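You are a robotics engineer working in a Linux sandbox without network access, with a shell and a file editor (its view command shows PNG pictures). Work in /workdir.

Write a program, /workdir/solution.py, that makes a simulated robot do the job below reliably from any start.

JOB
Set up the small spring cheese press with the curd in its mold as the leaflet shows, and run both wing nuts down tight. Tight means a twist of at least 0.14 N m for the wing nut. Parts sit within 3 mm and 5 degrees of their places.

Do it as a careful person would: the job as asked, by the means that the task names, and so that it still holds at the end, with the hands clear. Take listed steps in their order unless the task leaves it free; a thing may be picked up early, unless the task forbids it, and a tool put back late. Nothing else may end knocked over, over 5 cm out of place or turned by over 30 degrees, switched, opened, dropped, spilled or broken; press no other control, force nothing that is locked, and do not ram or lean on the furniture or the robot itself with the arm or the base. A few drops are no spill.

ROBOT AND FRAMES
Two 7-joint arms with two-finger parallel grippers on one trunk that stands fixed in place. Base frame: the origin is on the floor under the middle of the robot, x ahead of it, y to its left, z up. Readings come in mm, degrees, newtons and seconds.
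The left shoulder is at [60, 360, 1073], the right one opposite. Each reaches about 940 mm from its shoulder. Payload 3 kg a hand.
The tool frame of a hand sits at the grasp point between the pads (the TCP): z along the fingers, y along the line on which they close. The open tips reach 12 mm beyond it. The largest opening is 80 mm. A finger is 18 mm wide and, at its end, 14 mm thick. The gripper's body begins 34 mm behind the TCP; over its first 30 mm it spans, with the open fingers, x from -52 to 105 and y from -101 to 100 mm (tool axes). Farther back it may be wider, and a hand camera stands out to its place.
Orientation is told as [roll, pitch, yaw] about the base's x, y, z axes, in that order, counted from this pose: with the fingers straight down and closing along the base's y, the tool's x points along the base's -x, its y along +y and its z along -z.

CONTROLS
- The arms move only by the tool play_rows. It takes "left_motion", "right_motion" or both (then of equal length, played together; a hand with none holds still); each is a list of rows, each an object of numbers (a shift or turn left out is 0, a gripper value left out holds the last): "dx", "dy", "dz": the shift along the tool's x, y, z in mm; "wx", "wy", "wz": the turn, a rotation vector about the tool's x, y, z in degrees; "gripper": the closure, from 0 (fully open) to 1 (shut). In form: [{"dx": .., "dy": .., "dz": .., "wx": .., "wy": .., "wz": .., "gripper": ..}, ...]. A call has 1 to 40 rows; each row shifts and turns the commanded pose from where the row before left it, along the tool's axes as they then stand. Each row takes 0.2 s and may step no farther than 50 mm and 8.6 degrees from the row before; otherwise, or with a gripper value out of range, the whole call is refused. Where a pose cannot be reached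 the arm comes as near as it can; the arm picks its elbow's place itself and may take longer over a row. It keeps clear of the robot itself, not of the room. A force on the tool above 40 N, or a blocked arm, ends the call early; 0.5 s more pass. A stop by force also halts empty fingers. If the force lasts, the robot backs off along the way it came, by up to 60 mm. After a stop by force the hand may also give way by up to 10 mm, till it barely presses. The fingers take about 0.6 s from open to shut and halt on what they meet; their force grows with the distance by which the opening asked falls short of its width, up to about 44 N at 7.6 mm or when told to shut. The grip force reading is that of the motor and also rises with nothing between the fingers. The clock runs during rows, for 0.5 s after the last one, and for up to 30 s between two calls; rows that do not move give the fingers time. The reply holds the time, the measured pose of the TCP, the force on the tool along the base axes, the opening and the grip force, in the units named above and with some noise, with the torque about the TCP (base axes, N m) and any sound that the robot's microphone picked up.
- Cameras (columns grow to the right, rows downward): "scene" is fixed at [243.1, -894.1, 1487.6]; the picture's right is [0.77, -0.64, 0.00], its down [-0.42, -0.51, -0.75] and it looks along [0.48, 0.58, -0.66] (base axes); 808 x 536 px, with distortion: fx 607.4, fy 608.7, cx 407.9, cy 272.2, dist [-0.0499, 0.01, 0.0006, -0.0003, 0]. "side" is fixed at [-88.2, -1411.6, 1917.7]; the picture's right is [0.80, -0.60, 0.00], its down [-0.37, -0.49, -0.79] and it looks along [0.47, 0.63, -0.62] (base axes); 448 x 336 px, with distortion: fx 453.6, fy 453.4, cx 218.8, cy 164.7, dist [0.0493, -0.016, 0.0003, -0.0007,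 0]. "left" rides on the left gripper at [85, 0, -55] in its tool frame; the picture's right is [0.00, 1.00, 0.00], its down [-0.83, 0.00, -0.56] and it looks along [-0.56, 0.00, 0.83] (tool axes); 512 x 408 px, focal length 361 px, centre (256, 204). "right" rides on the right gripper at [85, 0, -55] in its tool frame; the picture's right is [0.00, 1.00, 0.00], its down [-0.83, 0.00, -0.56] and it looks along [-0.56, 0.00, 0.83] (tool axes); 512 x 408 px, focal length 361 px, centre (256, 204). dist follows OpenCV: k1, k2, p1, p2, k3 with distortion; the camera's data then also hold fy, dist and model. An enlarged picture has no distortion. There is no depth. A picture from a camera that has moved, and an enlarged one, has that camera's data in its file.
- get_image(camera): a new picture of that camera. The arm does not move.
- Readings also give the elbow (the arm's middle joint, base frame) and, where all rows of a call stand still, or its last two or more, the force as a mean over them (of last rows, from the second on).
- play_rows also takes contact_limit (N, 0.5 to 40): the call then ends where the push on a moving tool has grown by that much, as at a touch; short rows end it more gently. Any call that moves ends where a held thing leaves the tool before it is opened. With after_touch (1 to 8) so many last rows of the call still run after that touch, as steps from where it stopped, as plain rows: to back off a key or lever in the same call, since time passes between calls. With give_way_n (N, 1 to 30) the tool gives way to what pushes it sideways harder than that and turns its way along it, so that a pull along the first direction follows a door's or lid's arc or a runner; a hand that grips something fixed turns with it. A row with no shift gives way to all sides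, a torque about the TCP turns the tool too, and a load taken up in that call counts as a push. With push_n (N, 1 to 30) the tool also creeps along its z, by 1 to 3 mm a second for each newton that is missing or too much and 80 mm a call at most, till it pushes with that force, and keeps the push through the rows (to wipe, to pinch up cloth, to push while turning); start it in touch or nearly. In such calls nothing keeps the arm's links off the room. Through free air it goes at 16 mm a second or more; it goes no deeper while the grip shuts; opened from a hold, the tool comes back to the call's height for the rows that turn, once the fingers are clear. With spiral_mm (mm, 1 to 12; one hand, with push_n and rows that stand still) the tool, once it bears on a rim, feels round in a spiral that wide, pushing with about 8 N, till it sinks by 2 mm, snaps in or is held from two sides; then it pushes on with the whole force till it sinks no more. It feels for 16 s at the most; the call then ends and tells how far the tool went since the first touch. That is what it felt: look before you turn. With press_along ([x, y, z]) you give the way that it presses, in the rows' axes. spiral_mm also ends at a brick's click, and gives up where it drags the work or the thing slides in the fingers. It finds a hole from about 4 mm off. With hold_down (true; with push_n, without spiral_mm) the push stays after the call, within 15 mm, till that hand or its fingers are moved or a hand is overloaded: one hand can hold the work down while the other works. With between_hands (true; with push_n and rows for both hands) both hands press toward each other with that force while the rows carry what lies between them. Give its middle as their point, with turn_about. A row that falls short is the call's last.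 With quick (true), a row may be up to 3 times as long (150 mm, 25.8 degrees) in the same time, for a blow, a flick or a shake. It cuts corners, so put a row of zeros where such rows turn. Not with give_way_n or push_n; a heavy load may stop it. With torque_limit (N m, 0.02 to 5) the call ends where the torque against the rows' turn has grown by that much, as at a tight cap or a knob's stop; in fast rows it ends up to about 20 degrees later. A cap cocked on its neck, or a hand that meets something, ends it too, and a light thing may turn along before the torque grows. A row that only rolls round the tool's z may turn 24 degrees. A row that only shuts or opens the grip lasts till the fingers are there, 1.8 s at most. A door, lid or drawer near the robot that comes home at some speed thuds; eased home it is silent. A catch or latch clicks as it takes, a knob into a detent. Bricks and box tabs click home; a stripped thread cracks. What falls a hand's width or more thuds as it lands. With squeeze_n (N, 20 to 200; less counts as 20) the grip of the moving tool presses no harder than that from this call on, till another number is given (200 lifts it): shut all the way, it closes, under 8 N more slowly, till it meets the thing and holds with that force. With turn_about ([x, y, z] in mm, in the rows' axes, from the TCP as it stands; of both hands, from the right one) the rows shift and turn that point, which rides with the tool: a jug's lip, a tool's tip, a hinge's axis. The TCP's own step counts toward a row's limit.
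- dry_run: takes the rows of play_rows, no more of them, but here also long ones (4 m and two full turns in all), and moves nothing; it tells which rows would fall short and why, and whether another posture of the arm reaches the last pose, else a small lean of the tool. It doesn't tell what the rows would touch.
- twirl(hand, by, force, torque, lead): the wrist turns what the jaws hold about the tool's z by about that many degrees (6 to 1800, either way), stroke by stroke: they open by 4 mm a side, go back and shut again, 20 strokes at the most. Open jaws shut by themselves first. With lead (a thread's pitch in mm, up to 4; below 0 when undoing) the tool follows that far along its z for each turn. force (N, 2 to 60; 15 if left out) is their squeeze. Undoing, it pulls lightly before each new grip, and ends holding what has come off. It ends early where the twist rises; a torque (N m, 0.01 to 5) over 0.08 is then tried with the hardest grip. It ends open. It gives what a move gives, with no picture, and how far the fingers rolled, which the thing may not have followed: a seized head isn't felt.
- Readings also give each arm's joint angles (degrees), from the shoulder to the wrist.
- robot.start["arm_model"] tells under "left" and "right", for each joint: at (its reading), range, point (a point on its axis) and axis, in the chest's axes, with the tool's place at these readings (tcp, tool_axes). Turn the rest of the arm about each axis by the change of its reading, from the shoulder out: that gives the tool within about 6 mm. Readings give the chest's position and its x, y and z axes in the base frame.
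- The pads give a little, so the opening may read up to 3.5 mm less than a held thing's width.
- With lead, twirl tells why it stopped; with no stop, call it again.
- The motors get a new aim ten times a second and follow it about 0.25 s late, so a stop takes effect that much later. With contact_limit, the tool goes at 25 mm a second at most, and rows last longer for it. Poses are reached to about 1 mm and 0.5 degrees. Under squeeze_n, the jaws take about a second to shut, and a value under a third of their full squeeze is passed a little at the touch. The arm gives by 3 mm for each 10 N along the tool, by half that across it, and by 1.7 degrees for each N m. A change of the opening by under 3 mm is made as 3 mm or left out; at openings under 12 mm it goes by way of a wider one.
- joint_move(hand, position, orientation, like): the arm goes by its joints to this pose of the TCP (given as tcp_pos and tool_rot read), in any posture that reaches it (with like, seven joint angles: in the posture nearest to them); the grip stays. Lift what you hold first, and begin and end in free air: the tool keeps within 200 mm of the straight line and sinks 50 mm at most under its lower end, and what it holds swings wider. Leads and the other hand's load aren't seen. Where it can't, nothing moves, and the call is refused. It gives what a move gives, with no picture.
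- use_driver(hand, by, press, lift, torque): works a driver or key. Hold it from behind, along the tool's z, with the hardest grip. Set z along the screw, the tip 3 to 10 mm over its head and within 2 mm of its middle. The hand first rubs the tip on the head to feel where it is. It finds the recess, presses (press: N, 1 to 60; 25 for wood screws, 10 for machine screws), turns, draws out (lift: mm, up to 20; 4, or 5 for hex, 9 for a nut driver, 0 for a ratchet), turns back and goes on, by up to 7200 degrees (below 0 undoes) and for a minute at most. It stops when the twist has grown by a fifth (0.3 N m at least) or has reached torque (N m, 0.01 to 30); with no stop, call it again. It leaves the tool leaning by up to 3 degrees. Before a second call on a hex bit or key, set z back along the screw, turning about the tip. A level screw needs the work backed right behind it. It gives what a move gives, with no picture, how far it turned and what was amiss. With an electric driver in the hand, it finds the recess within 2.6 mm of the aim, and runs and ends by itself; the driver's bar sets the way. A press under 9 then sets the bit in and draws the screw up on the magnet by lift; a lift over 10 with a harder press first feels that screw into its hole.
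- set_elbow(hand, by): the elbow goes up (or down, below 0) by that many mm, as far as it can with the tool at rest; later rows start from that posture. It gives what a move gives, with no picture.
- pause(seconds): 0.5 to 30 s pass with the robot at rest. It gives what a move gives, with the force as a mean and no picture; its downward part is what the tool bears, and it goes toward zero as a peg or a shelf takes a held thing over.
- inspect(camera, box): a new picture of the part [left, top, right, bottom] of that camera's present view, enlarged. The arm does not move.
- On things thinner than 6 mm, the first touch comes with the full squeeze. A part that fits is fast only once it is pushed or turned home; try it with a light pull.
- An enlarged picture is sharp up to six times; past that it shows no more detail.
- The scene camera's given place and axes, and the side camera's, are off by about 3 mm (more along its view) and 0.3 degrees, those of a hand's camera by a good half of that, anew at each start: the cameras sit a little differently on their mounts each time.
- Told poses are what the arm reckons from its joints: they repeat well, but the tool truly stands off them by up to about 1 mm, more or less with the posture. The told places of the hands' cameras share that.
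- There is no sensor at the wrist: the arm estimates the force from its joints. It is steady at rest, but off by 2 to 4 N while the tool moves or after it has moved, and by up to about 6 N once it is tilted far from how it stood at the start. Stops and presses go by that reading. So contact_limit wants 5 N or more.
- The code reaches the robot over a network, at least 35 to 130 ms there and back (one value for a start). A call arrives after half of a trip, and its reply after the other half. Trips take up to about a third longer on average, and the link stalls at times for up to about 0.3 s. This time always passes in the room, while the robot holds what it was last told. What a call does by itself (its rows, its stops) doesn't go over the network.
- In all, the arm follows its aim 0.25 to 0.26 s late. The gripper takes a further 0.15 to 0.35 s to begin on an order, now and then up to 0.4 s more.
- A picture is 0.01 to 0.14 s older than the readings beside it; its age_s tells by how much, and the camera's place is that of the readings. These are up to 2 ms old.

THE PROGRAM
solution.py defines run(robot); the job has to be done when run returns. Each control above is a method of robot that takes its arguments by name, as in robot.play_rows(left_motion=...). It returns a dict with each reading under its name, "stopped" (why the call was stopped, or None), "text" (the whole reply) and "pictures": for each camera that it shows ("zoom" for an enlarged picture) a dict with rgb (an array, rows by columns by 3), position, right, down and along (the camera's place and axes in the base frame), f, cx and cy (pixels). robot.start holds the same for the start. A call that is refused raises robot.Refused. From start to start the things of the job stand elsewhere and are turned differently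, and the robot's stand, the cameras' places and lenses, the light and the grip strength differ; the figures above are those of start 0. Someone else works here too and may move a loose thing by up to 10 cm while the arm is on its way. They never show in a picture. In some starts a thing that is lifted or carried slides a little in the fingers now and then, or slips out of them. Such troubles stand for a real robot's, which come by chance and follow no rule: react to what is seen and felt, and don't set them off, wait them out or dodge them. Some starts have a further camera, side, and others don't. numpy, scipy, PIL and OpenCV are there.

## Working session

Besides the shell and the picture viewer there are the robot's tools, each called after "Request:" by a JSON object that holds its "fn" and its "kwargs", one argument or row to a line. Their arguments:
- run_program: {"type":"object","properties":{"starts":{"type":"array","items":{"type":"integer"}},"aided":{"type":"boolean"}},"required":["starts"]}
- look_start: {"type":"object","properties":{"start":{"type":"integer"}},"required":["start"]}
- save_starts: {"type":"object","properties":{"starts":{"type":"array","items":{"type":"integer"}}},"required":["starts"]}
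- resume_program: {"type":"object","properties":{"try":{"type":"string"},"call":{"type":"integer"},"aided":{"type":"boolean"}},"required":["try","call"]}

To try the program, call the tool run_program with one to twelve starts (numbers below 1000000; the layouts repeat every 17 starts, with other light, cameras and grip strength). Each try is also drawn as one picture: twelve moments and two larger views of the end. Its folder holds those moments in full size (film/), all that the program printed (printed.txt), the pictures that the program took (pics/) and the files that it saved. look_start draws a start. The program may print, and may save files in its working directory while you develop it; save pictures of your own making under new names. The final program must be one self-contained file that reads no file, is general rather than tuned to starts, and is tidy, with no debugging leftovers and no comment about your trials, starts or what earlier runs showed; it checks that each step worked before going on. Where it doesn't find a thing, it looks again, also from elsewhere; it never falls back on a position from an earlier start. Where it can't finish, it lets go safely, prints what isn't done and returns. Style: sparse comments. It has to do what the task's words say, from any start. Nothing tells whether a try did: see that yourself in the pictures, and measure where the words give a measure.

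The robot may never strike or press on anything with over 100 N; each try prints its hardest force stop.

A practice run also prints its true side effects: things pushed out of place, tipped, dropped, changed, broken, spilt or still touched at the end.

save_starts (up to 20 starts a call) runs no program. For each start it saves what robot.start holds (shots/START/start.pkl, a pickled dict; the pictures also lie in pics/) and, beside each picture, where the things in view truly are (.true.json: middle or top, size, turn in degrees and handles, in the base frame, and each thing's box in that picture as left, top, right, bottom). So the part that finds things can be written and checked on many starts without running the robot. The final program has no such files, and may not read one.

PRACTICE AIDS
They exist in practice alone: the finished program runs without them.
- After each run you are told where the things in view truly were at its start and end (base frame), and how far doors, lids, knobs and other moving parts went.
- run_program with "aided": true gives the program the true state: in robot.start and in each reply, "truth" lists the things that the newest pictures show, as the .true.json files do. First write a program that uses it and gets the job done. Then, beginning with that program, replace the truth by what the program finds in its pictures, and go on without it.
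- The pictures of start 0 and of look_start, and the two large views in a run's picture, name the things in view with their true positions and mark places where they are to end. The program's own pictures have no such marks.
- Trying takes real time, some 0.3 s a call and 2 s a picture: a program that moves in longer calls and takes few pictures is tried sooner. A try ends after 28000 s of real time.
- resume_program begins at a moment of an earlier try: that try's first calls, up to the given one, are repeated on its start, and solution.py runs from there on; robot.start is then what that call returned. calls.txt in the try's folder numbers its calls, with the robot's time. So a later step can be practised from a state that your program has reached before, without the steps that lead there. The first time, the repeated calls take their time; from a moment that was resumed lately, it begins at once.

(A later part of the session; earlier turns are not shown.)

```bash
cd /workdir; ls; wc -l src/* dev/*.py; cat src/a_geom.py src/b_parts.py
```

```text
data
dev
pics
runs
shots
solution.py
src
start0
  221 src/a_geom.py
   85 src/b_parts.py
  143 src/c_fit.py
  175 src/d_arm.py
  190 src/e_find.py
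   60 dev/core0.py
   17 dev/exp_head.py
   25 dev/lib.py
   15 dev/rect.py
   10 dev/sheet.py
   19 dev/t1.py
   32 dev/t2.py
   13 dev/t3.py
   22 dev/t4.py
    9 dev/truth.py
 1036 total
"""Assembles the spring cheese press and tightens its wing nuts.

Parts are found by fitting edge models to the pictures of the hand cameras.
Lengths are in mm, angles in degrees, poses are 4x4 matrices in the base frame.
"""
import functools
import itertools

import cv2
import numpy as np
from scipy.spatial.transform import Rotation

UP = np.array([0.0, 0.0, 1.0])


# ---------------------------------------------------------------- geometry

def unit(v):
    v = np.asarray(v, float)
    return v / np.maximum(np.linalg.norm(v, axis=-1, keepdims=True), 1e-9)


def length(v):
    return float(np.linalg.norm(v))


def turn(axis, angle):
    return Rotation.from_rotvec(unit(axis) * angle, degrees=True).as_matrix()


def rotvec(R):
    return Rotation.from_matrix(R).as_rotvec(degrees=True)


def heading(angle):
    return np.array([np.cos(np.radians(angle)), np.sin(np.radians(angle)), 0.0])


def bearing(v):
    return float(np.degrees(np.arctan2(v[1], v[0])))


def wrap(angle):
    return (angle + 180.0) % 360.0 - 180.0


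def between(a, b):
    return float(np.degrees(np.arccos(np.clip(unit(a) @ unit(b), -1, 1))))


def align(a, b):
    """The smallest rotation that takes direction a to b."""
    axis = np.cross(a, b)
    if length(axis) < 1e-6:
        axis = np.cross(a, [1.0, 0.01, 0.0])
    return turn(axis, between(a, b))


def pose(position=(0, 0, 0), R=None):
    T = np.eye(4)
    T[:3, 3] = position
    if R is not None:
        T[:3, :3] = R
    return T


def inverse(T):
    return pose(-T[:3, :3].T @ T[:3, 3], T[:3, :3].T)


def apply(T, points):
    return np.asarray(points, float) @ T[:3, :3].T + T[:3, 3]


def shifted(T, by):
    return pose(T[:3, 3] + by, T[:3, :3])


def rotated(T, R, about):
    return pose(about + R @ (T[:3, 3] - about), R @ T[:3, :3])


def lean(T):
    return between(T[:3, 2], UP)


def tool_axes(yaw, tilt=0.0):
    """Fingers down; a positive tilt raises the camera's side."""
    return turn(UP, yaw) @ np.diag([-1.0, 1.0, -1.0]) @ turn([0, 1, 0], tilt)


class Block:
    """A convex polygon, drawn out along one of the axes."""

    def __init__(self, polygon, low, high, axis=2):
        polygon = np.array(polygon, float)
        self.faces = [np.insert(polygon, axis, level, axis=1) for level in (low, high)]
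        self.corners = np.vstack(self.faces)
        sides = np.roll(polygon, -1, 0) - polygon
        normals = unit(np.c_[sides[:, 1], -sides[:, 0]])
        normals *= np.sign(((polygon - polygon.mean(0)) * normals).sum(1))[:, None]
        way = np.eye(3)[axis]
        self.normals = np.vstack([np.insert(normals, axis, 0, axis=1), way, -way])
        self.levels = np.r_[(normals * polygon).sum(1), high, -low]

    @classmethod
    def box(cls, x, y, z):
        return cls([(x[0], y[0]), (x[1], y[0]), (x[1], y[1]), (x[0], y[1])], *z)

    def lines(self):
        return [pair for face in self.faces for pair in zip(face, np.roll(face, -1, 0))]

    def skin(self):
        return np.vstack([self.corners] + [segment(a, b, 3)[0] for a, b in self.lines() + list(zip(*self.faces))])

    def distance(self, points):
        out = points @ self.normals.T - self.levels
        return np.linalg.norm(np.maximum(out, 0), axis=-1) + np.minimum(out.max(-1), 0)

    def hides(self, points, rays, margin):
        gap = self.levels + margin - points @ self.normals.T
        rate = rays @ self.normals.T
        t = gap / np.where(np.abs(rate) < 1e-9, 1e-9, rate)
        enter = np.where(rate <= -1e-9, t, 0).max(1)
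        leave = np.where(rate > -1e-9, t, np.inf).min(1)
        return leave > np.maximum(enter, 0)


class Tube:
    """An upright hollow cylinder."""

    def __init__(self, inner, outer, low, high, at=(0, 0), outline=True):
        self.inner, self.outer, self.low, self.high = inner, outer, low, high
        self.at, self.outline = np.r_[at, 0.0], outline
        self.corners = np.vstack([ring(outer, z, at, count=24)[0] for z in (low, high)])

    def skin(self):
        levels = np.linspace(self.low, self.high, 2 + int((self.high - self.low) / 6))
        return np.vstack([ring(r, z, self.at[:2], count=4 + int(1.6 * r))[0]
                          for r, zs in ((self.outer, levels), (self.inner, [self.high])) for z in zs])

    def distance(self, points):
        x, y, z = np.moveaxis(points - self.at, -1, 0)
        r = np.hypot(x, y)
        across = np.maximum(r - self.outer, self.inner - r if self.inner else -np.inf)
        along = np.maximum(z - self.high, self.low - z)
        return np.hypot(np.maximum(across, 0), np.maximum(along, 0)) + np.minimum(np.maximum(across, along), 0)

    def hides(self, points, rays, margin):
        x, y, z = (points - self.at).T
        rise = np.where(np.abs(rays[:, 2]) < 1e-9, 1e-9, rays[:, 2])
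        ends = np.sort([(self.low - margin - z) / rise, (self.high + margin - z) / rise], axis=0)
        a = np.maximum(rays[:, 0] ** 2 + rays[:, 1] ** 2, 1e-12)
        middle = -(x * rays[:, 0] + y * rays[:, 1]) / a

        def half(radius):
            return np.sqrt(np.maximum(middle ** 2 - (x * x + y * y - radius ** 2) / a, 0))

        outer = half(self.outer + margin)
        inner = half(self.inner - margin) if self.inner else 0.0
        enter, leave = np.maximum(ends[0], 0), ends[1]
        first = np.minimum(leave, middle - inner) > np.maximum(enter, middle - outer)
        second = np.minimum(leave, middle + outer) > np.maximum(enter, middle + inner)
        return first | second


def ring(radius, z, at=(0, 0), count=48):
    a = (np.arange(count) + 0.5) * 2 * np.pi / count
    zero = np.zeros(count)
    return (np.c_[at[0] + radius * np.cos(a), at[1] + radius * np.sin(a), zero + z],
            np.c_[-np.sin(a), np.cos(a), zero])


def segment(a, b, step):
    a, b = np.asarray(a, float), np.asarray(b, float)
    count = max(1, int(round(length(b - a) / step)))
    t = (np.arange(count)[:, None] + 0.5) / count
    return a + t * (b - a), np.tile(unit(b - a), (count, 1))


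class Shape:
    """Solids that hide and collide, and the edges that show in a picture."""

    def __init__(self, solids, rings=(), lines=(), step=1.5):
        self.solids, self.step = solids, step
        pieces = [ring(*r, count=max(12, int(2 * np.pi * r[0] / step))) for r in rings]
        pieces += [segment(a, b, step) for a, b in lines]
        self.points = np.vstack([p[0] for p in pieces] or [np.zeros((0, 3))])
        self.tangents = np.vstack([p[1] for p in pieces] or [np.zeros((0, 3))])
        self.round = not lines
        self.corners = np.vstack([s.corners for s in solids])
        self.height = self.corners[:, 2].max()
        self.middle = np.array([0, 0, (self.corners[:, 2].min() + self.height) / 2])
        self.radius = np.linalg.norm(self.corners - self.middle, axis=1).max()

    def skin(self):
        return np.vstack([s.skin() for s in self.solids])

    def distance(self, points):
        return np.min([s.distance(points) for s in self.solids], axis=0)

    def hides(self, points, eye, margin):
        rays = unit(eye - points)
        return np.any([s.hides(points, rays, margin) for s in self.solids], axis=0)

    def edges(self, eye):
        """Points and tangents of the edges that are seen from the eye."""
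        pieces = [(self.points, self.tangents)]
        for s in self.solids:
            if isinstance(s, Tube) and s.outline:
                way = (eye - s.at)[:2]
                if length(way) > 1.5 * s.outer:
                    spread = np.degrees(np.arccos(s.outer / length(way)))
                    for side in (-1, 1):
                        foot = s.at + s.outer * heading(bearing(way) + side * spread)
                        steep = length(way) / length(eye - foot)
                        pieces.append(segment(foot + s.low * UP, foot + s.high * UP, self.step / steep))
        points, tangents = (np.vstack(p) for p in zip(*pieces))
        seen = ~self.hides(points, eye, -0.12)
        return points[seen], tangents[seen]


# ---------------------------------------------------------------- the parts

def rectangle(x, y, z):
    return Block.box((-x, x), (-y, y), (z - 1, z)).lines()[4:]


def board(depth, rests):
    pegs = [Tube(0, radius, BOARD, top, (x, -75), False) for radius, top, x in ((4.5, 26, -30), (7, 20, 30), (3.6, 24, 30))]
    return Shape([Block.box((-130, 130), (-depth, depth), (0, BOARD))] + pegs + rests,
                 lines=rectangle(129.5, depth - 0.5, BOARD) + rectangle(130, depth, 0.5), step=6)


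ROD_TOP, SLAB, RECESS, BOARD = 159.5, 20.0, 16.0, 12.0
RODS = [(-75.0, 0.0), (75.0, 0.0)]
WING = [(8.2, 2), (12.9, 3.3), (19.25, 12), (18.3, 18.5), (16.8, 20.3), (14.5, 20.6), (12, 19.6), (7.1, 11)]
WINGS = [Block([(side * x, z) for x, z in WING], -2.1, 2.1, axis=1) for side in (-1, 1)]

SHAPES = {
    'mold board': board(110, []),
    'curd board': board(120, [Block.box((x - 4.5, x + 4.5), (-26, 16), (BOARD, 22)) for x in (-45, 45)]),
    'base': Shape([Block.box((-100, 100), (-62, 62), (0, RECESS)), Tube(48.8, 62, RECESS, SLAB - 1, outline=False)]
                  + [Block.box((50 * side, 100 * side), (-62, 62), (RECESS, SLAB - 1)) for side in (-1, 1)]
                  + [Tube(0, 4, SLAB + 6, ROD_TOP - 1, at) for at in RODS],
                  rings=[(49, SLAB - 1), (50, SLAB), (48.8, RECESS)] + [(3.1, ROD_TOP, at) for at in RODS],
                  lines=rectangle(99.5, 61.5, SLAB) + rectangle(100, 62, 0.5), step=4),
    'rod': Shape([Tube(0, 4, -25, -1)], rings=[(3.1, 0), (4, -1)], step=0.7),
    'dish': Shape([Tube(46, 48, 0, 22), Tube(0, 47, 0, 2, outline=False), Tube(30, 33, 2, 9, outline=False)],
                  rings=[(48, 22), (46, 22), (48, 0), (33, 10.5), (31.8, 10.5), (30, 9)], step=4),
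    'mold': Shape([Tube(25.9, 29.25, 0, 60)], rings=[(29.25, 60), (26.2, 60), (29.25, 0)], step=2.5),
    'curd': Shape([Tube(0, 24.75, 2, 40)], rings=[(23.5, 42), (24.3, 1)], step=2.5),
    'follower': Shape([Tube(0, 25.35, 1, 11), Tube(0, 8, 12, 30)],
                      rings=[(25.35, 10.8), (24.4, 12), (25.35, 1), (6, 32), (8, 12)], step=2),
    'pusher': Shape([Tube(8.85, 23.5, 0, 30)], rings=[(23.5, 30), (23.5, 0), (8.85, 28.5), (10.35, 30)], step=2),
    'bar': Shape([Block.box((-96, 96), (-16, 16), (0, 13))],
                 rings=[(r, z, at) for r, z in ((5, 13.2), (5.6, 14)) for at in RODS],
                 lines=rectangle(95, 15, 14) + rectangle(96, 16, 13) + rectangle(96, 16, 1), step=2.5),
    'cup': Shape([Tube(9.1, 12.5, 0, 10), Tube(10.15, 12.5, 10, 11, outline=False), Tube(4.7, 12, 0, 2, outline=False)],
                 rings=[(12.5, 11), (12.5, 0), (10.15, 11), (9.1, 10), (4.7, 2), (4.7, 0)], step=1.2),
    'spring': Shape([Tube(6.3, 8.3, 1, 27)], rings=[(8.3, 27), (6.3, 27), (8.3, 1), (6.3, 1)], step=1.2),
    'washer': Shape([Tube(4.5, 12.5, 0, 2.5)], rings=[(12.5, 2.5), (12.5, 0), (4.95, 2.5)], step=1.2),
    'nut': Shape([Tube(4.2, 8.4, 0, 11)] + WINGS, rings=[(8.4, 0), (8.4, 11), (5, 11), (5, 0)],
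                 lines=[line for w in WINGS for i, line in enumerate(w.lines()) if i % 8 < 7], step=1.2),
}

STOCK = {'mold board': 1, 'curd board': 1, 'base': 1, 'bar': 1, 'dish': 1, 'mold': 1, 'curd': 1, 'follower': 1, 'pusher': 1,
         'cup': 2, 'washer': 2, 'nut': 2, 'spring': 2}

# Lightness, redness and yellowness against the wood all round, with their spreads.
COLOURS = {'mold': ((0.55, -0.35, -0.36), (0.35, 0.12, 0.13)), 'curd': ((0.47, -0.27, -0.18), (0.25, 0.09, 0.1)),
           'follower': ((0.14, 0.1, 0.36), (0.3, 0.12, 0.15)), 'pusher': ((-0.8, 0.42, 0.45), (0.35, 0.2, 0.3)),
           'cup': ((-0.7, 1.45, 0.4), (0.7, 0.45, 0.4)), 'nut': ((-0.35, 0.14, 0.7), (0.6, 0.2, 0.26)),
           'spring': ((-1.4, -0.05, -0.12), (0.5, 0.35, 0.35))}

# For things found by their edges: the height of the rim, and the floors they may stand on above the table.
RIMS = {'mold board': (BOARD, [0]), 'curd board': (BOARD, [0]), 'base': (SLAB, [0]), 'bar': (14, [22, 6]),
        'dish': (22, [0, BOARD]), 'mold': (60, [0, BOARD]), 'washer': (2.5, [20, BOARD, 0])}
PLATFORMS = ('mold board', 'curd board', 'base')

# The leans at which a thing may rest.
LEANS = {'cup': (0, 32, 90, 180), 'spring': (0, 90), 'nut': (0, 90, 124, 180), 'follower': (0, 20, 70, 135),
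         'pusher': (0, 20, 90), 'mold': (0, 90), 'curd': (0, 90), 'dish': (0, 10), 'washer': (0, 25)}


class Thing:
    def __init__(self, kind, T):
        self.kind, self.shape, self.pose = kind, SHAPES[kind], T
        self.placed = False

    @property
    def middle(self):
        return apply(self.pose, self.shape.middle)

    def distance(self, points):
        return self.shape.distance(apply(inverse(self.pose), points))

    def claims(self, kind, point):
        """Whether a thing of that kind, seen at that point, could only be this one."""
        if self.kind in PLATFORMS[:2] and kind not in PLATFORMS:
            return False
        flat = apply(inverse(self.pose), np.r_[point[:2], self.middle[2]])
        if self.shape.round:
            return length(flat - self.shape.middle) < np.abs(self.shape.corners[:, 0]).max() + 2
        return bool((np.abs(flat[:2]) < np.abs(self.shape.corners[:, :2]).max(0) + 2).all())
```

```bash
cd /workdir; cat src/c_fit.py src/d_arm.py
```

```text
# ---------------------------------------------------------------- edge fitting

class View:
    """A picture with its camera; covers are the shapes that stand in its way."""

    def __init__(self, rgb, camera, f, centre, covers=()):
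        self.rgb, self.camera, self.f, self.centre = rgb, camera, f, np.array(centre, float)
        self.eye = camera[:3, 3]
        self.covers = list(covers)
        self.size = np.array(rgb.shape[1::-1])
        light = np.log(rgb.astype(np.float32) + 14.0)
        mix = np.float32([[0.35, 0.5, 0.15], [1.6, -1.6, 0], [0.4, 0.4, -0.8]])
        self.tones = light @ mix.T
        self.tones -= np.median(self.tones[::4, ::4].reshape(-1, 3), axis=0)
        self.slopes = {}

    def depth(self, points):
        return (points - self.eye) @ self.camera[:3, 2]

    def project(self, points):
        q = (points - self.eye) @ self.camera[:3, :3]
        return self.centre + self.f * q[..., :2] / np.maximum(q[..., 2:], 1.0)

    def inside(self, pixels, border=2):
        return ((pixels >= border) & (pixels <= self.size - 1 - border)).all(-1)

    def on_level(self, pixels, z):
        q = (np.asarray(pixels, float) - self.centre) / self.f
        rays = np.concatenate([q, np.ones_like(q[..., :1])], -1) @ self.camera[:3, :3].T
        return self.eye + rays * (z - self.eye[2]) / rays[..., 2:]

    def covered(self, points, margin=0.7):
        hidden = np.zeros(len(points), bool)
        for shape, T in self.covers:
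            back = inverse(T)
            hidden |= shape.hides(apply(back, points), apply(back, self.eye), margin)
        return hidden

    def sees(self, point):
        return bool(self.inside(self.project(point), 12)) and not self.covered(point[None], 4.0)[0]

    def slope(self, blur):
        """Colour gradients at a blur in pixels, in units of a just clear edge."""
        level = int(round(2 * np.log2(max(blur, 1.0))))
        if level not in self.slopes:
            blur = 2 ** (level / 2)
            smooth = cv2.GaussianBlur(self.tones, (0, 0), blur)
            gx, gy = (cv2.Sobel(smooth, cv2.CV_32F, dx, 1 - dx, scale=blur / 3.2) for dx in (1, 0))
            usual = np.median(np.sqrt((gx[::4, ::4] ** 2 + gy[::4, ::4] ** 2).sum(-1)))
            clear = np.float32(0.03 + 1.5 * usual)
            self.slopes[level] = gx / clear, gy / clear
        return self.slopes[level]

    def outline(self, shape, T):
        """Edge points of a shape in the room and in the picture, with their normals there."""
        points, tangents = shape.edges(apply(inverse(T), self.eye))
        points, tangents = apply(T, points), tangents @ T[:3, :3].T
        pixels = self.project(points)
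        keep = self.inside(pixels) & ~self.covered(points)
        points, pixels = points[keep], pixels[keep]
        along = unit(self.project(points + 0.1 * tangents[keep]) - pixels)
        return points, pixels, np.c_[-along[:, 1], along[:, 0]]


def sample(image, pixels):
    pixels = pixels.astype(np.float32)
    return cv2.remap(image, pixels[..., 0], pixels[..., 1], cv2.INTER_LINEAR, borderMode=cv2.BORDER_REPLICATE)


def nearby_edges(view, pixels, normals, scale, reach):
    """Offsets in mm and strengths of the picture's edges across each model point."""
    steps = np.linspace(-reach, reach, 31)
    line = pixels[:, None] + normals[:, None] * (steps * scale[:, None])[..., None]
    gx, gy = (sample(g, line) for g in view.slope(max(0.12, reach / 9) * np.median(scale)))
    nx, ny = normals[:, 0, None, None], normals[:, 1, None, None]
    across = np.linalg.norm(gx * nx + gy * ny, axis=-1)
    along = np.linalg.norm(gy * nx - gx * ny, axis=-1)
    left, mid, right = across[:, :-2], across[:, 1:-1], across[:, 2:]
    peak = (mid >= left) & (mid > right)
    offsets = steps[1:-1] + np.where(peak, (right - left) / (2 * (2 * mid - left - right) + 1e-9), 0) * reach / 15
    power = mid ** 2
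    return offsets, peak * power / (power + 1.0 + 6.0 * along[:, 1:-1] ** 2)


class Fit:
    """Draws a shape's edges onto those of the pictures; score runs from 0 to 1.

    loose says how far the pose may stray from start, slack how far off each camera may stand.
    """

    def __init__(self, shape, start, views, loose, slack=0.4):
        self.shape, self.pose, self.views = shape, start, views
        self.spread = np.r_[loose[:3], np.radians(loose[3:]), np.full(2 * len(views), slack if len(views) > 1 else 1e-3)]
        self.moved = np.zeros(len(self.spread))
        self.score = self.gain = 0.0

    def refine(self, *scales):
        for sigma in scales:
            self.step(sigma)
        return self

    def step(self, sigma):
        middle = apply(self.pose, self.shape.middle)
        terms = []
        for i, view in enumerate(self.views):
            points, pixels, normals = view.outline(self.shape, self.pose)
            if len(points) < 8:
                continue
            scale = view.f / view.depth(points)
            way = np.c_[normals, -((pixels - view.centre) * normals).sum(1) / view.f] @ view.camera[:3, :3].T
            own = slice(6 + 2 * i, 8 + 2 * i)
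            J = np.zeros((len(points), len(self.moved)))
            J[:, :3], J[:, 3:6], J[:, own] = way, np.cross(points - middle, way), normals
            terms.append((J, *nearby_edges(view, pixels + self.moved[own] * scale[:, None], normals, scale, 3.5 * sigma)))
        if not terms:
            self.score = self.gain = 0.0
            return
        J, offsets, strengths = (np.vstack(t) for t in zip(*terms))
        every = np.arange(len(J))
        step = np.zeros(len(self.moved))

        def votes(width):
            return strengths * np.exp(-0.5 * ((offsets - (J @ step)[:, None]) / width) ** 2)

        for width in np.array([1.3, 1.1, 1.0, 0.9, 0.8, 0.7]) * sigma:
            vote = votes(width)
            best = vote.argmax(1)
            weight = vote[every, best] / (1.5 * sigma) ** 2
            step = np.linalg.solve((J.T * weight) @ J + np.diag(self.spread ** -2),
                                   J.T @ (weight * offsets[every, best]) - self.moved / self.spread ** 2)
        self.moved += step
        self.pose = shifted(rotated(self.pose, Rotation.from_rotvec(step[3:6]).as_matrix(), middle), step[:3])
        self.score = float(votes(sigma).max(1).mean())
        self.gain = (self.score - 0.2) * len(J) ** 0.5 - 0.1 * ((self.moved / self.spread) ** 2).sum()


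def best_fit(fits, scales, merit=lambda fit: fit.gain):
    """Refines many fits, keeping the better ones from scale to scale."""
    for sigma in scales:
        fits = sorted((fit.refine(sigma) for fit in fits), key=merit, reverse=True)[:max(4, len(fits) // 3)]
    return fits[0]


# ---------------------------------------------------------------- the arms

CAMERA = pose([85, 0, -55], np.array([[0, 1, 0], [-0.8275, 0, -0.5614], [-0.5614, 0, 0.8275]]).T)
PLUMB_TILT = between(CAMERA[:3, 2], UP)
TIP, FULLY_OPEN = 12.0, 80.0
UPPER_ARM, FOREARM, FOREARM_BEND, WRIST_BACK, WRIST_SIDE = 326.6, 392.8, 12.1, 207.0, 88.0

PALM = [Block([(-21, -34), (21, -34), (31, -60), (31, -106), (-31, -106), (-31, -60)], -101, 101, axis=1),
        Block.box((-53, -20), (-30, 30), (-80, -38)),
        Block([(20, -52), (90, -43), (106, -64), (106, -100), (20, -100)], -15, 15, axis=1),
        Block.box((-46, 46), (-92, 92), (-148, -106)),
        Tube(0, 52, -270, -106)]


def fingers(width):
    solids = []
    for side in (-1, 1):
        def y(out):
            return side * (width / 2 + out)
        solids.append(Block([(y(0), -6.5), (y(0), TIP), (y(14.5), TIP), (y(14.5), -6.5)], -9, 9, axis=0))
        solids.append(Block([(y(8), -6.5), (y(15.5), -6.5), (y(23), -34), (y(8), -34)], -10.5, 10.5, axis=0))
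    return solids


def finger_marks(width):
    """The edges of the pads that the hand's own camera sees."""
    seam, back, front, rear = 9.5, 14.2, 9.0, -6.3
    lines = [((seam, rear + 1), (seam, front - 1.5)), ((back, rear + 1), (back, front - 1.5)),
             ((2, front), (back - 1, front)), ((1, rear), (seam, rear)), ((back, rear), (back + 1.6, rear))]
    return Shape([Block.box((-9, 9), (-1, 1), (-1, 1))], step=0.7,
                 lines=[[(9, side * (width / 2 + y), z) for y, z in line] for side in (-1, 1) for line in lines])


def twist(R):
    return bearing(align(R[:, 2], -UP) @ R[:, 1]) - 90


def slant(R):
    return between(R[:, 2], -UP)


def row(A, B):
    step = inverse(A) @ B
    return dict(zip(('dx', 'dy', 'dz', 'wx', 'wy', 'wz'), map(float, np.r_[step[:3, 3], rotvec(step[:3, :3])])))


class Arm:
    def __init__(self, robot, side):
        self.robot, self.side = robot, side
        model = robot.start['arm_model'][side]
        self.shoulder = np.array(robot.start['chest position']) + model['point'][0]
        self.mid_roll = np.mean(model['range'][6]) * (1 if side == 'left' else -1)
        self.mount = np.zeros(3)
        self.held = None
        self.read(robot.start)
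        self.aim = self.tool

    def read(self, reply):
        def value(name):
            return np.array(reply[f'{self.side}_{name}'], float)
        turned = Rotation.from_euler('xyz', value('tool_rot'), degrees=True).as_matrix()
        self.tool = pose(value('tcp_pos'), turned @ tool_axes(0))
        self.force, self.width = value('wrist_force'), float(value('grip_width'))
        self.stopped = reply['stopped']
        self.reply = reply

    def posture(self, T):
        """Wrist point, forearm direction and roll of the last joint, with the elbow up."""
        z = T[:3, 2]
        forearm = unit(T[:3, 3] - self.shoulder) - 0.6 * UP
        for _ in range(4):
            out = unit(forearm - (forearm @ z) * z)
            wrist = T[:3, 3] - WRIST_BACK * z - WRIST_SIDE * out
            line = wrist - self.shoulder
            span = length(line)
            cosine = (span ** 2 + FOREARM ** 2 - UPPER_ARM ** 2) / (2 * span * FOREARM)
            rise = np.arcsin(line[2] / span) - np.arccos(min(cosine, 1.0)) - np.radians(FOREARM_BEND)
            forearm = np.r_[unit(line[:2]) * np.cos(rise), np.sin(rise)]
        roll = np.degrees(np.arctan2(-out @ T[:3, 1], -out @ T[:3, 0]))
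        return wrist, forearm, wrap(roll - self.mid_roll)

    def strain(self, T):
        """0 for an easy pose, more near the limits of the arm, infinite beyond them."""
        wrist, forearm, roll = self.posture(T)
        outward = unit((wrist - self.shoulder) * [1, 1, 0])
        facing = unit(T[:3, 3] - WRIST_BACK * T[:3, 2] - wrist) @ unit(outward - (outward @ T[:3, 2]) * T[:3, 2])
        room = np.array([(UPPER_ARM + FOREARM - 5 - length(wrist - self.shoulder)) / 35, (152 - abs(roll)) / 20,
                         (between(forearm, T[:3, 2]) - 8) / 12, (facing - 0.3) / 0.3])
        return np.inf if room.min() < 0 else float((np.maximum(1 - room, 0) ** 2).sum())

    def glide(self, A, B, stride, swing=7.5):
        """Poses along a straight line, turning the way round that the wrist allows."""
        yaws = twist(A[:3, :3]), twist(B[:3, :3])
        spin = wrap(yaws[1] - yaws[0])
        bearings = [bearing(T[:3, 3] - self.shoulder) for T in (A, B)]
        allowed = self.posture(B)[2] - self.posture(A)[2] + wrap(bearings[1] - bearings[0])
        if abs(spin) > 20:
            spin += 360 * round((allowed - spin) / 360)
        leans = [rotvec(align(-UP, T[:3, 2])) for T in (A, B)]
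        turned = np.hypot(spin, length(leans[1] - leans[0])) * 1.08
        count = int(max(length(B[:3, 3] - A[:3, 3]) / stride, turned / swing)) + 1
        shares = np.arange(1, count + 1) / count
        return [pose(A[:3, 3] + t * (B[:3, 3] - A[:3, 3]),
                     Rotation.from_rotvec(leans[0] + t * (leans[1] - leans[0]), degrees=True).as_matrix()
                     @ tool_axes(yaws[0] + t * spin)) for t in shares]

    def track(self, goals, stride, swing=7.5):
        poses = [self.aim]
        for goal in goals:
            poses += self.glide(poses[-1], goal, stride, swing)
        return poses

    def reaches(self, goals):
        poses = self.track(goals, 250, 45)
        rows = [row(A, B) for A, B in zip(poses, poses[1:])]
        try:
            return 'every row is in reach' in self.robot.dry_run(**{f'{self.side}_motion': rows[:40]})['text']
        except self.robot.Refused:
            return False

    def play(self, rows, **options):
        """Plays rows and tells whether all of them ran."""
        for first in range(0, len(rows), 40):
            self.read(self.robot.play_rows(**{f'{self.side}_motion': rows[first:first + 40]}, **options))
            if self.stopped:
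                break
        if self.stopped or 'push_n' in options:
            self.aim = self.tool
        return not self.stopped

    def follow(self, poses, **options):
        self.aim = poses[-1]
        return self.play([row(A, B) for A, B in zip(poses, poses[1:])], **options)

    def move(self, *goals, stride=45, **options):
        return self.follow(self.track(goals, stride), **options)

    def grip(self, width, **options):
        return self.play([{'gripper': float(np.clip(1 - width / FULLY_OPEN, 0, 1))}], **options)

    def camera(self, tool):
        return tool @ shifted(CAMERA, self.mount)

    def calibrate(self, views):
        """Finds how the camera sits on its mount from where it sees the fingers."""
        views = [View(v.rgb, CAMERA, v.f, v.centre) for v in views]
        marks = finger_marks(self.width)
        starts = [pose(CAMERA[:3, :3] @ p) for p in itertools.product((-3, 0, 3), (-3, 0, 3), (-4, 0, 4))]
        found = best_fit([Fit(marks, T, views, (4, 4, 4, 0.01, 0.01, 0.01), 0.01) for T in starts], (1.0, 0.6, 0.4, 0.25, 0.2))
        self.mount = -found.pose[:3, 3]
        return found.score

    def facing(self, point, axes, distance):
        """The tool pose whose camera looks at a point."""
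        return pose(point - axes @ (CAMERA[:3, 3] + distance * CAMERA[:3, 2]), axes)

    def view(self, point=None, radius=0.0):
        """A picture of the hand camera, enlarged round a point if one is given."""
        if point is None:
            shot = self.robot.get_image(camera=self.side)['pictures'][self.side]
            self.lens = shot
        else:
            size = np.array(self.lens['rgb'].shape[1::-1])
            seen = apply(inverse(self.camera(self.tool)), point)
            scale = self.lens['f'] / max(seen[2], 20.0)
            half = size / 2 * np.clip(radius * scale / (size[1] / 2), 1 / 6, 1)
            middle = np.clip([self.lens['cx'], self.lens['cy']] + scale * seen[:2], half, size - half)
            box = [int(round(v)) for v in np.r_[middle - half, middle + half]]
            shot = self.robot.inspect(camera=self.side, box=box)['pictures']['zoom']
        axes = Rotation.from_matrix(np.c_[shot['right'], shot['down'], shot['along']]).as_matrix()
        camera = pose(shot['position'] + self.tool[:3, :3] @ self.mount, axes)
        covers = [(Shape(fingers(self.width)), self.tool)]
        return View(shot['rgb'], camera, shot['f'], (shot['cx'] - 0.5, shot['cy'] - 0.5), covers)
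```

```bash
cd /workdir; cat src/e_find.py dev/lib.py dev/t4.py dev/exp_head.py dev/mkexp.sh dev/par.sh
```

```text
# ---------------------------------------------------------------- finding things

def likeness(kind, tones):
    mean, spread = COLOURS[kind]
    return np.exp(-0.5 * (((tones - np.float32(mean)) / np.float32(spread)) ** 2).sum(-1))


def colour_overlap(kind, T, views):
    """How well the patch of a kind's colour matches the outline of the thing."""
    if kind not in COLOURS:
        return 1.0
    shape, back = SHAPES[kind], inverse(T)
    middle = apply(T, shape.middle)
    grid = np.stack(np.meshgrid(*2 * [np.linspace(-1.25, 1.25, 28)]), -1).reshape(-1, 2) * shape.radius
    both, either = 0.0, 1e-6
    for view in views:
        points = middle + grid @ view.camera[:3, :2].T
        pixels = view.project(points)
        keep = view.inside(pixels) & ~view.covered(points)
        if keep.any():
            beyond = points[keep] + 2 * shape.radius * unit(points[keep] - view.eye)
            inside = shape.hides(apply(back, beyond), apply(back, view.eye), 0.0)
            coloured = np.minimum(likeness(kind, sample(view.tones, pixels[keep][None])[0]) / 0.15, 1)
            both, either = both + np.minimum(inside, coloured).sum(), either + np.maximum(inside, coloured).sum()
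    return both / either


def distance_inside(mask):
    return cv2.distanceTransform(mask.astype(np.uint8), cv2.DIST_L2, 5)


class Mosaic:
    """Plumb views laid together on level planes, one cell to the mm."""

    def __init__(self, views):
        self.views = views
        eyes = np.array([v.eye[:2] for v in views])
        self.origin = eyes.min(0) - 170
        self.size = (eyes.max(0) + 170 - self.origin).astype(int)
        self.trust = [self.weights(v) for v in views]
        self.layers = {}

    @staticmethod
    def weights(view):
        pixels = np.stack(np.meshgrid(*(np.arange(4, n, 8) for n in view.size)), -1)
        clear = ~view.covered(view.on_level(pixels.reshape(-1, 2), view.eye[2] - 300), 4.0).reshape(pixels.shape[:2])
        weight = clear * np.exp(-((pixels - view.centre) ** 2).sum(-1) / (0.42 * view.f) ** 2)
        weight[[0, -1]] = weight[:, [0, -1]] = 0
        return cv2.resize(weight.astype(np.float32), tuple(view.size))

    def flatten(self, view, image, z, cell=1):
        corners = np.float32([[0, 0], [1, 0], [1, 1], [0, 1]]) * view.size
        target = (view.on_level(corners, z)[:, :2] - self.origin) / cell
        H = cv2.getPerspectiveTransform(np.float32(corners), np.float32(target))
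        return cv2.warpPerspective(image, H, tuple(self.size // cell))

    def layer(self, z):
        """Mean colours and mean edge directions (as doubled angles) at a height."""
        z = round(z)
        if z not in self.layers:
            total, weights, ones = 0.0, 0.005, np.ones(3, np.float32)
            for view, trust in zip(self.views, self.trust):
                tones, weight = self.flatten(view, view.tones, z), self.flatten(view, trust, z)[..., None]
                gx, gy = (cv2.Sobel(cv2.GaussianBlur(tones, (0, 0), 0.8), cv2.CV_32F, d, 1 - d) for d in (1, 0))
                power = (gx * gx + gy * gy) @ ones + 0.08
                edges = [(gx * gx - gy * gy) @ ones / power, 2 * gx * gy @ ones / power]
                total, weights = total + weight * np.dstack([tones] + edges), weights + weight
            self.layers[z] = total / weights
        return self.layers[z]

    def sharpest_level(self, levels):
        """The height at which the views agree best."""
        details = [cv2.GaussianBlur(v.tones[..., 0], (0, 0), 1.5) - cv2.GaussianBlur(v.tones[..., 0], (0, 0), 5)
                   for v in self.views]
        details = [np.tanh(d / 0.02) * np.sqrt(t) for d, t in zip(details, self.trust)]

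        def agreement(z):
            flat = np.array([self.flatten(v, d, z, 3) for v, d in zip(self.views, details)])
            return (flat.sum(0) ** 2).sum() / (flat ** 2).sum()
        return max(levels, key=agreement)

    def table_top(self, table):
        """How far each cell lies inside the wooden top, clear of floor, leaflet and cloth."""
        tones = cv2.blur(self.layer(table + BOARD)[..., :3], (5, 5))
        wood = (np.abs(tones) < [0.75, 0.2, 0.24]).all(-1) & tones.any(-1)
        wood = np.pad(cv2.medianBlur(wood.astype(np.uint8), 15), 60)
        closed = (distance_inside(distance_inside(wood == 0) < 55) > 55).astype(np.uint8)
        cv2.floodFill(closed, None, (0, 0), 2)
        return distance_inside(closed != 2)[60:-60, 60:-60]

    def by_colour(self, kind, z):
        like = np.minimum(likeness(kind, self.layer(z)[..., :3]) / 0.3, 1)
        size = SHAPES[kind].radius
        return cv2.GaussianBlur(like, (0, 0), size / 2) - cv2.GaussianBlur(like, (0, 0), size * 1.2)

    def by_edges(self, kind, z, yaw):
        shape = SHAPES[kind]
        cell = 1 + int(shape.radius / 45)
        edges = cv2.resize(self.layer(z)[..., 3:], None, fx=1 / cell, fy=1 / cell, interpolation=cv2.INTER_AREA)
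        points, tangents = shape.edges(2000 * UP)
        top = np.abs(points[:, 2] - RIMS[kind][0]) < 2
        points, tangents = (a[top] @ turn(UP, yaw).T for a in (points, tangents))
        half = int(np.abs(points[:, :2]).max() / cell) + 3
        kernel = np.zeros((2 * half + 1, 2 * half + 1, 2), np.float32)
        doubled = 2 * np.arctan2(tangents[:, 0], -tangents[:, 1])
        x, y = np.round(points[:, :2] / cell + half).astype(int).T
        np.add.at(kernel, (y, x), np.c_[np.cos(doubled), np.sin(doubled)] / len(points))
        kernel = cv2.GaussianBlur(kernel, (0, 0), 0.6)
        match = sum(cv2.filter2D(edges[..., i], -1, kernel[..., i], borderType=cv2.BORDER_CONSTANT) for i in (0, 1))
        return cv2.resize(match, tuple(self.size))

    def spots(self, kind, table):
        """The likely places for a kind of thing, best first: point, turn, and the floor if that is told."""
        shape = SHAPES[kind]
        rim, floors = RIMS.get(kind, (0, []))
        yaws = [0] if shape.round else range(-180, 0, 3)
        maps = [((self.by_edges(kind, table + floor + rim, yaw), table + floor + rim, yaw, table + floor)
                 for floor in floors for yaw in yaws)]
        if kind in COLOURS:
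            z = table + 6 + 0.6 * shape.height
            maps.append([(self.by_colour(kind, z), z, 0, None)])
        on_top, apart = self.table_top(table) > 6, int(min(0.8 * shape.radius, 40))
        peaks = []
        for strength, z, yaw, floor in itertools.chain(*maps):
            highest = strength == cv2.dilate(strength, np.ones((apart, apart), np.uint8))
            for y, x in np.argwhere(highest & on_top & (strength > 0.1)):
                peaks.append((-strength[y, x], np.r_[self.origin + [x, y], z], yaw, floor))
        kept = []
        for _, point, yaw, floor in sorted(peaks, key=lambda p: p[0]):
            if all(length((point - other)[:2]) > apart for other in kept):
                kept.append(point)
                yield point, yaw, floor


def resting_poses(kind, point, floors, yaw=0.0):
    """The ways in which a thing may rest with its middle over a point."""
    shape = SHAPES[kind]
    for tilt, floor in itertools.product(LEANS.get(kind, [0]), floors):
        if kind not in LEANS or (shape.round and tilt % 180 == 0):
            yaws = [yaw]
        else:
            yaws = range(0, 360 if tilt % 180 else 180, 30 if tilt > 45 or not shape.round else 60)
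        for R in (turn(UP, y) @ turn([1, 0, 0], tilt) for y in yaws):
            position = np.r_[point[:2], 0] - R @ shape.middle
            position[2] = floor - (shape.corners @ R.T)[:, 2].min() if tilt else floor
            yield pose(position, R)


def identify(kind, starts, views):
    """The best pose of a thing from several guesses, and how well the pictures bear it out."""
    def merit(fit):
        return max(fit.gain, 0.01) * colour_overlap(kind, fit.pose, views) * (1.15 if lean(fit.pose) < 45 else 1)
    pixel = min(v.depth(starts[0][:3, 3]) / v.f for v in views)
    scales = [s for s in (3.0, 2.0, 1.2, 0.7, 0.4, 0.25) if s > 0.6 * pixel]
    best = best_fit([Fit(SHAPES[kind], T, views, (8, 8, 3, 8, 8, 12)) for T in starts], scales, merit)
    return best.pose, best.score * colour_overlap(kind, best.pose, views) ** 0.5


class Scene:
    """What is known to stand on the table."""

    def __init__(self):
        self.things, self.table = [], 0.0

    def all(self, kind):
        return [t for t in self.things if t.kind == kind]

    def floors(self, point, spread):
        """The heights of what lies under and round a point."""
        column = np.r_[point[:2], self.table] + np.vstack([np.zeros((1, 3)), ring(spread, 0, count=8)[0]])
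        heights = np.full(len(column), self.table)
        for thing in self.things:
            if thing.kind in PLATFORMS:
                top = thing.pose[2, 3] + RIMS[thing.kind][0]
                heights[thing.distance(column + (top - 6 - self.table) * UP) < 0] = top
        return heights

    def candidates(self, kind, mosaic, count):
        """Poses and scores of things of a kind that are not known yet, best first."""
        shape = SHAPES[kind]
        free = (spot for spot in mosaic.spots(kind, self.table) if not any(t.claims(kind, spot[0]) for t in self.things))
        found = []
        for point, yaw, floor in itertools.islice(free, count):
            views = sorted((v for v in mosaic.views if v.sees(point)), key=lambda v: length((v.eye - point)[:2]))
            if len(views) > 1:
                floors = [floor] if floor else np.unique(self.floors(point, 0.6 * shape.radius))
                found.append(identify(kind, list(resting_poses(kind, point, floors, yaw)), views[:3 if shape.radius < 60 else 5]))
        return sorted(found, key=lambda f: -f[1])
import glob,sys,pickle
sys.path.insert(0,'/workdir/dev')
for _f in sorted(glob.glob('/workdir/src/[a-y]_*.py')): exec(compile(open(_f).read(),_f,'exec'))
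from sheet import sheet
def mkview(c,covers=()):
    cam=pose(c['position'],Rotation.from_matrix(np.c_[c['right'],c['down'],c['along']]).as_matrix())
    return View(c['rgb'],cam,c['f'],(c['cx']-0.5,c['cy']-0.5),covers)
def overlay(v,items,shift=(0,0),k=1):
    im=v.rgb[...,::-1].copy()
    if k!=1: im=cv2.resize(im,None,fx=k,fy=k,interpolation=cv2.INTER_CUBIC)
    for shape,T in items:
        P,u,n=v.outline(shape,T)
        if not len(P): continue
        u=u+np.array(shift)*(v.f/v.depth(P))[:,None]
        for a in (u+0.5)*k-0.5: cv2.circle(im,(int(a[0]*16),int(a[1]*16)),16,(0,255,0),-1,cv2.LINE_AA,4)
    return im
def unpack(d): return View(d['rgb'],d['camera'],d['f'],d['centre'],[(Shape(fingers(d['width'])),d['tool'])])
from truth import truth
KIND={'cheese mold':'mold','drained curd':'curd','maple follower':'follower','oak crossbar':'bar','press spring':'spring','spring cup':'cup','spring press base':'base','walnut pusher':'pusher','whey dish':'dish','wide washer':'washer','wing nut':'nut','cheese mold board':'mold board','curd board':'curd board'}
def unpack2(p,mount):
    tool=p['camera']@inverse(CAMERA)
    return View(p['rgb'],shifted(p['camera'],tool[:3,:3]@mount),p['f'],p['centre'],[(Shape(fingers(p['width'])),tool)])
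def survey_views(s):
    d=pickle.load(open(f'/workdir/data/s{s}.pkl','rb'))
    return [unpack2(p,d['mount'][p['side']]) for p in d['survey']]
import sys,time; sys.path.insert(0,'/workdir/dev')
from lib import *
np.set_printoptions(precision=2,suppress=True)
for s in map(int,sys.argv[1:]):
    t0=time.time()
    vs=survey_views(s); m=Mosaic(vs); sc=Scene(); sc.table=745
    tr=truth(s); line=[]
    for k,n in STOCK.items():
        c=sc.candidates(k,m,n+2)
        tt=[t for t in tr if KIND.get(t['name'])==k]
        out=[]
        for i,(T,score) in enumerate(c):
            mid=apply(T,SHAPES[k].middle)
            t=min(tt,key=lambda t:length(mid-t['centre'])) if tt else None
            d=length(mid-t['centre']) if t else 0
            if i<n:
                sc.things.append(Thing(k,T))
                bad=t and (d>5 or abs(lean(T)-t['tilt'])>10)
                out.append('%.0f'%(score*100)+('!!(d%.0f T%.0f/%.0f)'%(d,lean(T),t['tilt']) if bad else ''))
            elif i==n: out.append('/%.0f'%(score*100))
        line.append(k[:4]+' '+' '.join(out))
    print(s,'%.0fs'%(time.time()-t0),' '.join(line),flush=True)


import time,pickle
LOG=open('log.txt','w')
def log(*a): print(*a,file=LOG,flush=True)
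def say(a,tag=''):
    r=a.reply; g=lambda k:r[a.side+'_'+k]
    extra=[l for l in r['text'].split('\n') if not l.startswith(('time','left','right','chest','truth'))]
    log(tag,a.side,g('tcp_pos'),'yaw %.1f slant %.1f'%(twist(a.tool[:3,:3]),slant(a.tool[:3,:3])),'err',np.round(a.tool[:3,3]-a.aim[:3,3],1),'F',g('wrist_force'),'M',g('moment'),'w',g('grip_width'),g('gripper_force'),'q',g('joint angles'),'t',r['time'],r['stopped'] or '',extra or '')
def pack(v,a): return dict(rgb=v.rgb,camera=v.camera,f=v.f,centre=v.centre,tool=a.tool,width=a.width,side=a.side)
def vantage(arm,eye):
    best=None
    for yaw in range(-180,180,15):
        R=tool_axes(yaw,PLUMB_TILT); T=pose(eye-R@CAMERA[:3,3],R)
        c=arm.strain(T)*3+abs(arm.posture(T)[2]-arm.posture(arm.tool)[2])/180
        if best is None or c<best[0]: best=c,T
    return best[1]
cat /workdir/src/[a-d]_*.py /workdir/dev/exp_head.py - > /workdir/solution.py
export OMP_NUM_THREADS=1 OPENBLAS_NUM_THREADS=1
(python3 $1 0 1 2 3 4 5 6 7 8 > /tmp/a.txt 2>&1 & python3 $1 9 10 11 12 13 14 15 16 > /tmp/b.txt 2>&1; wait); cat /tmp/a.txt /tmp/b.txt
```

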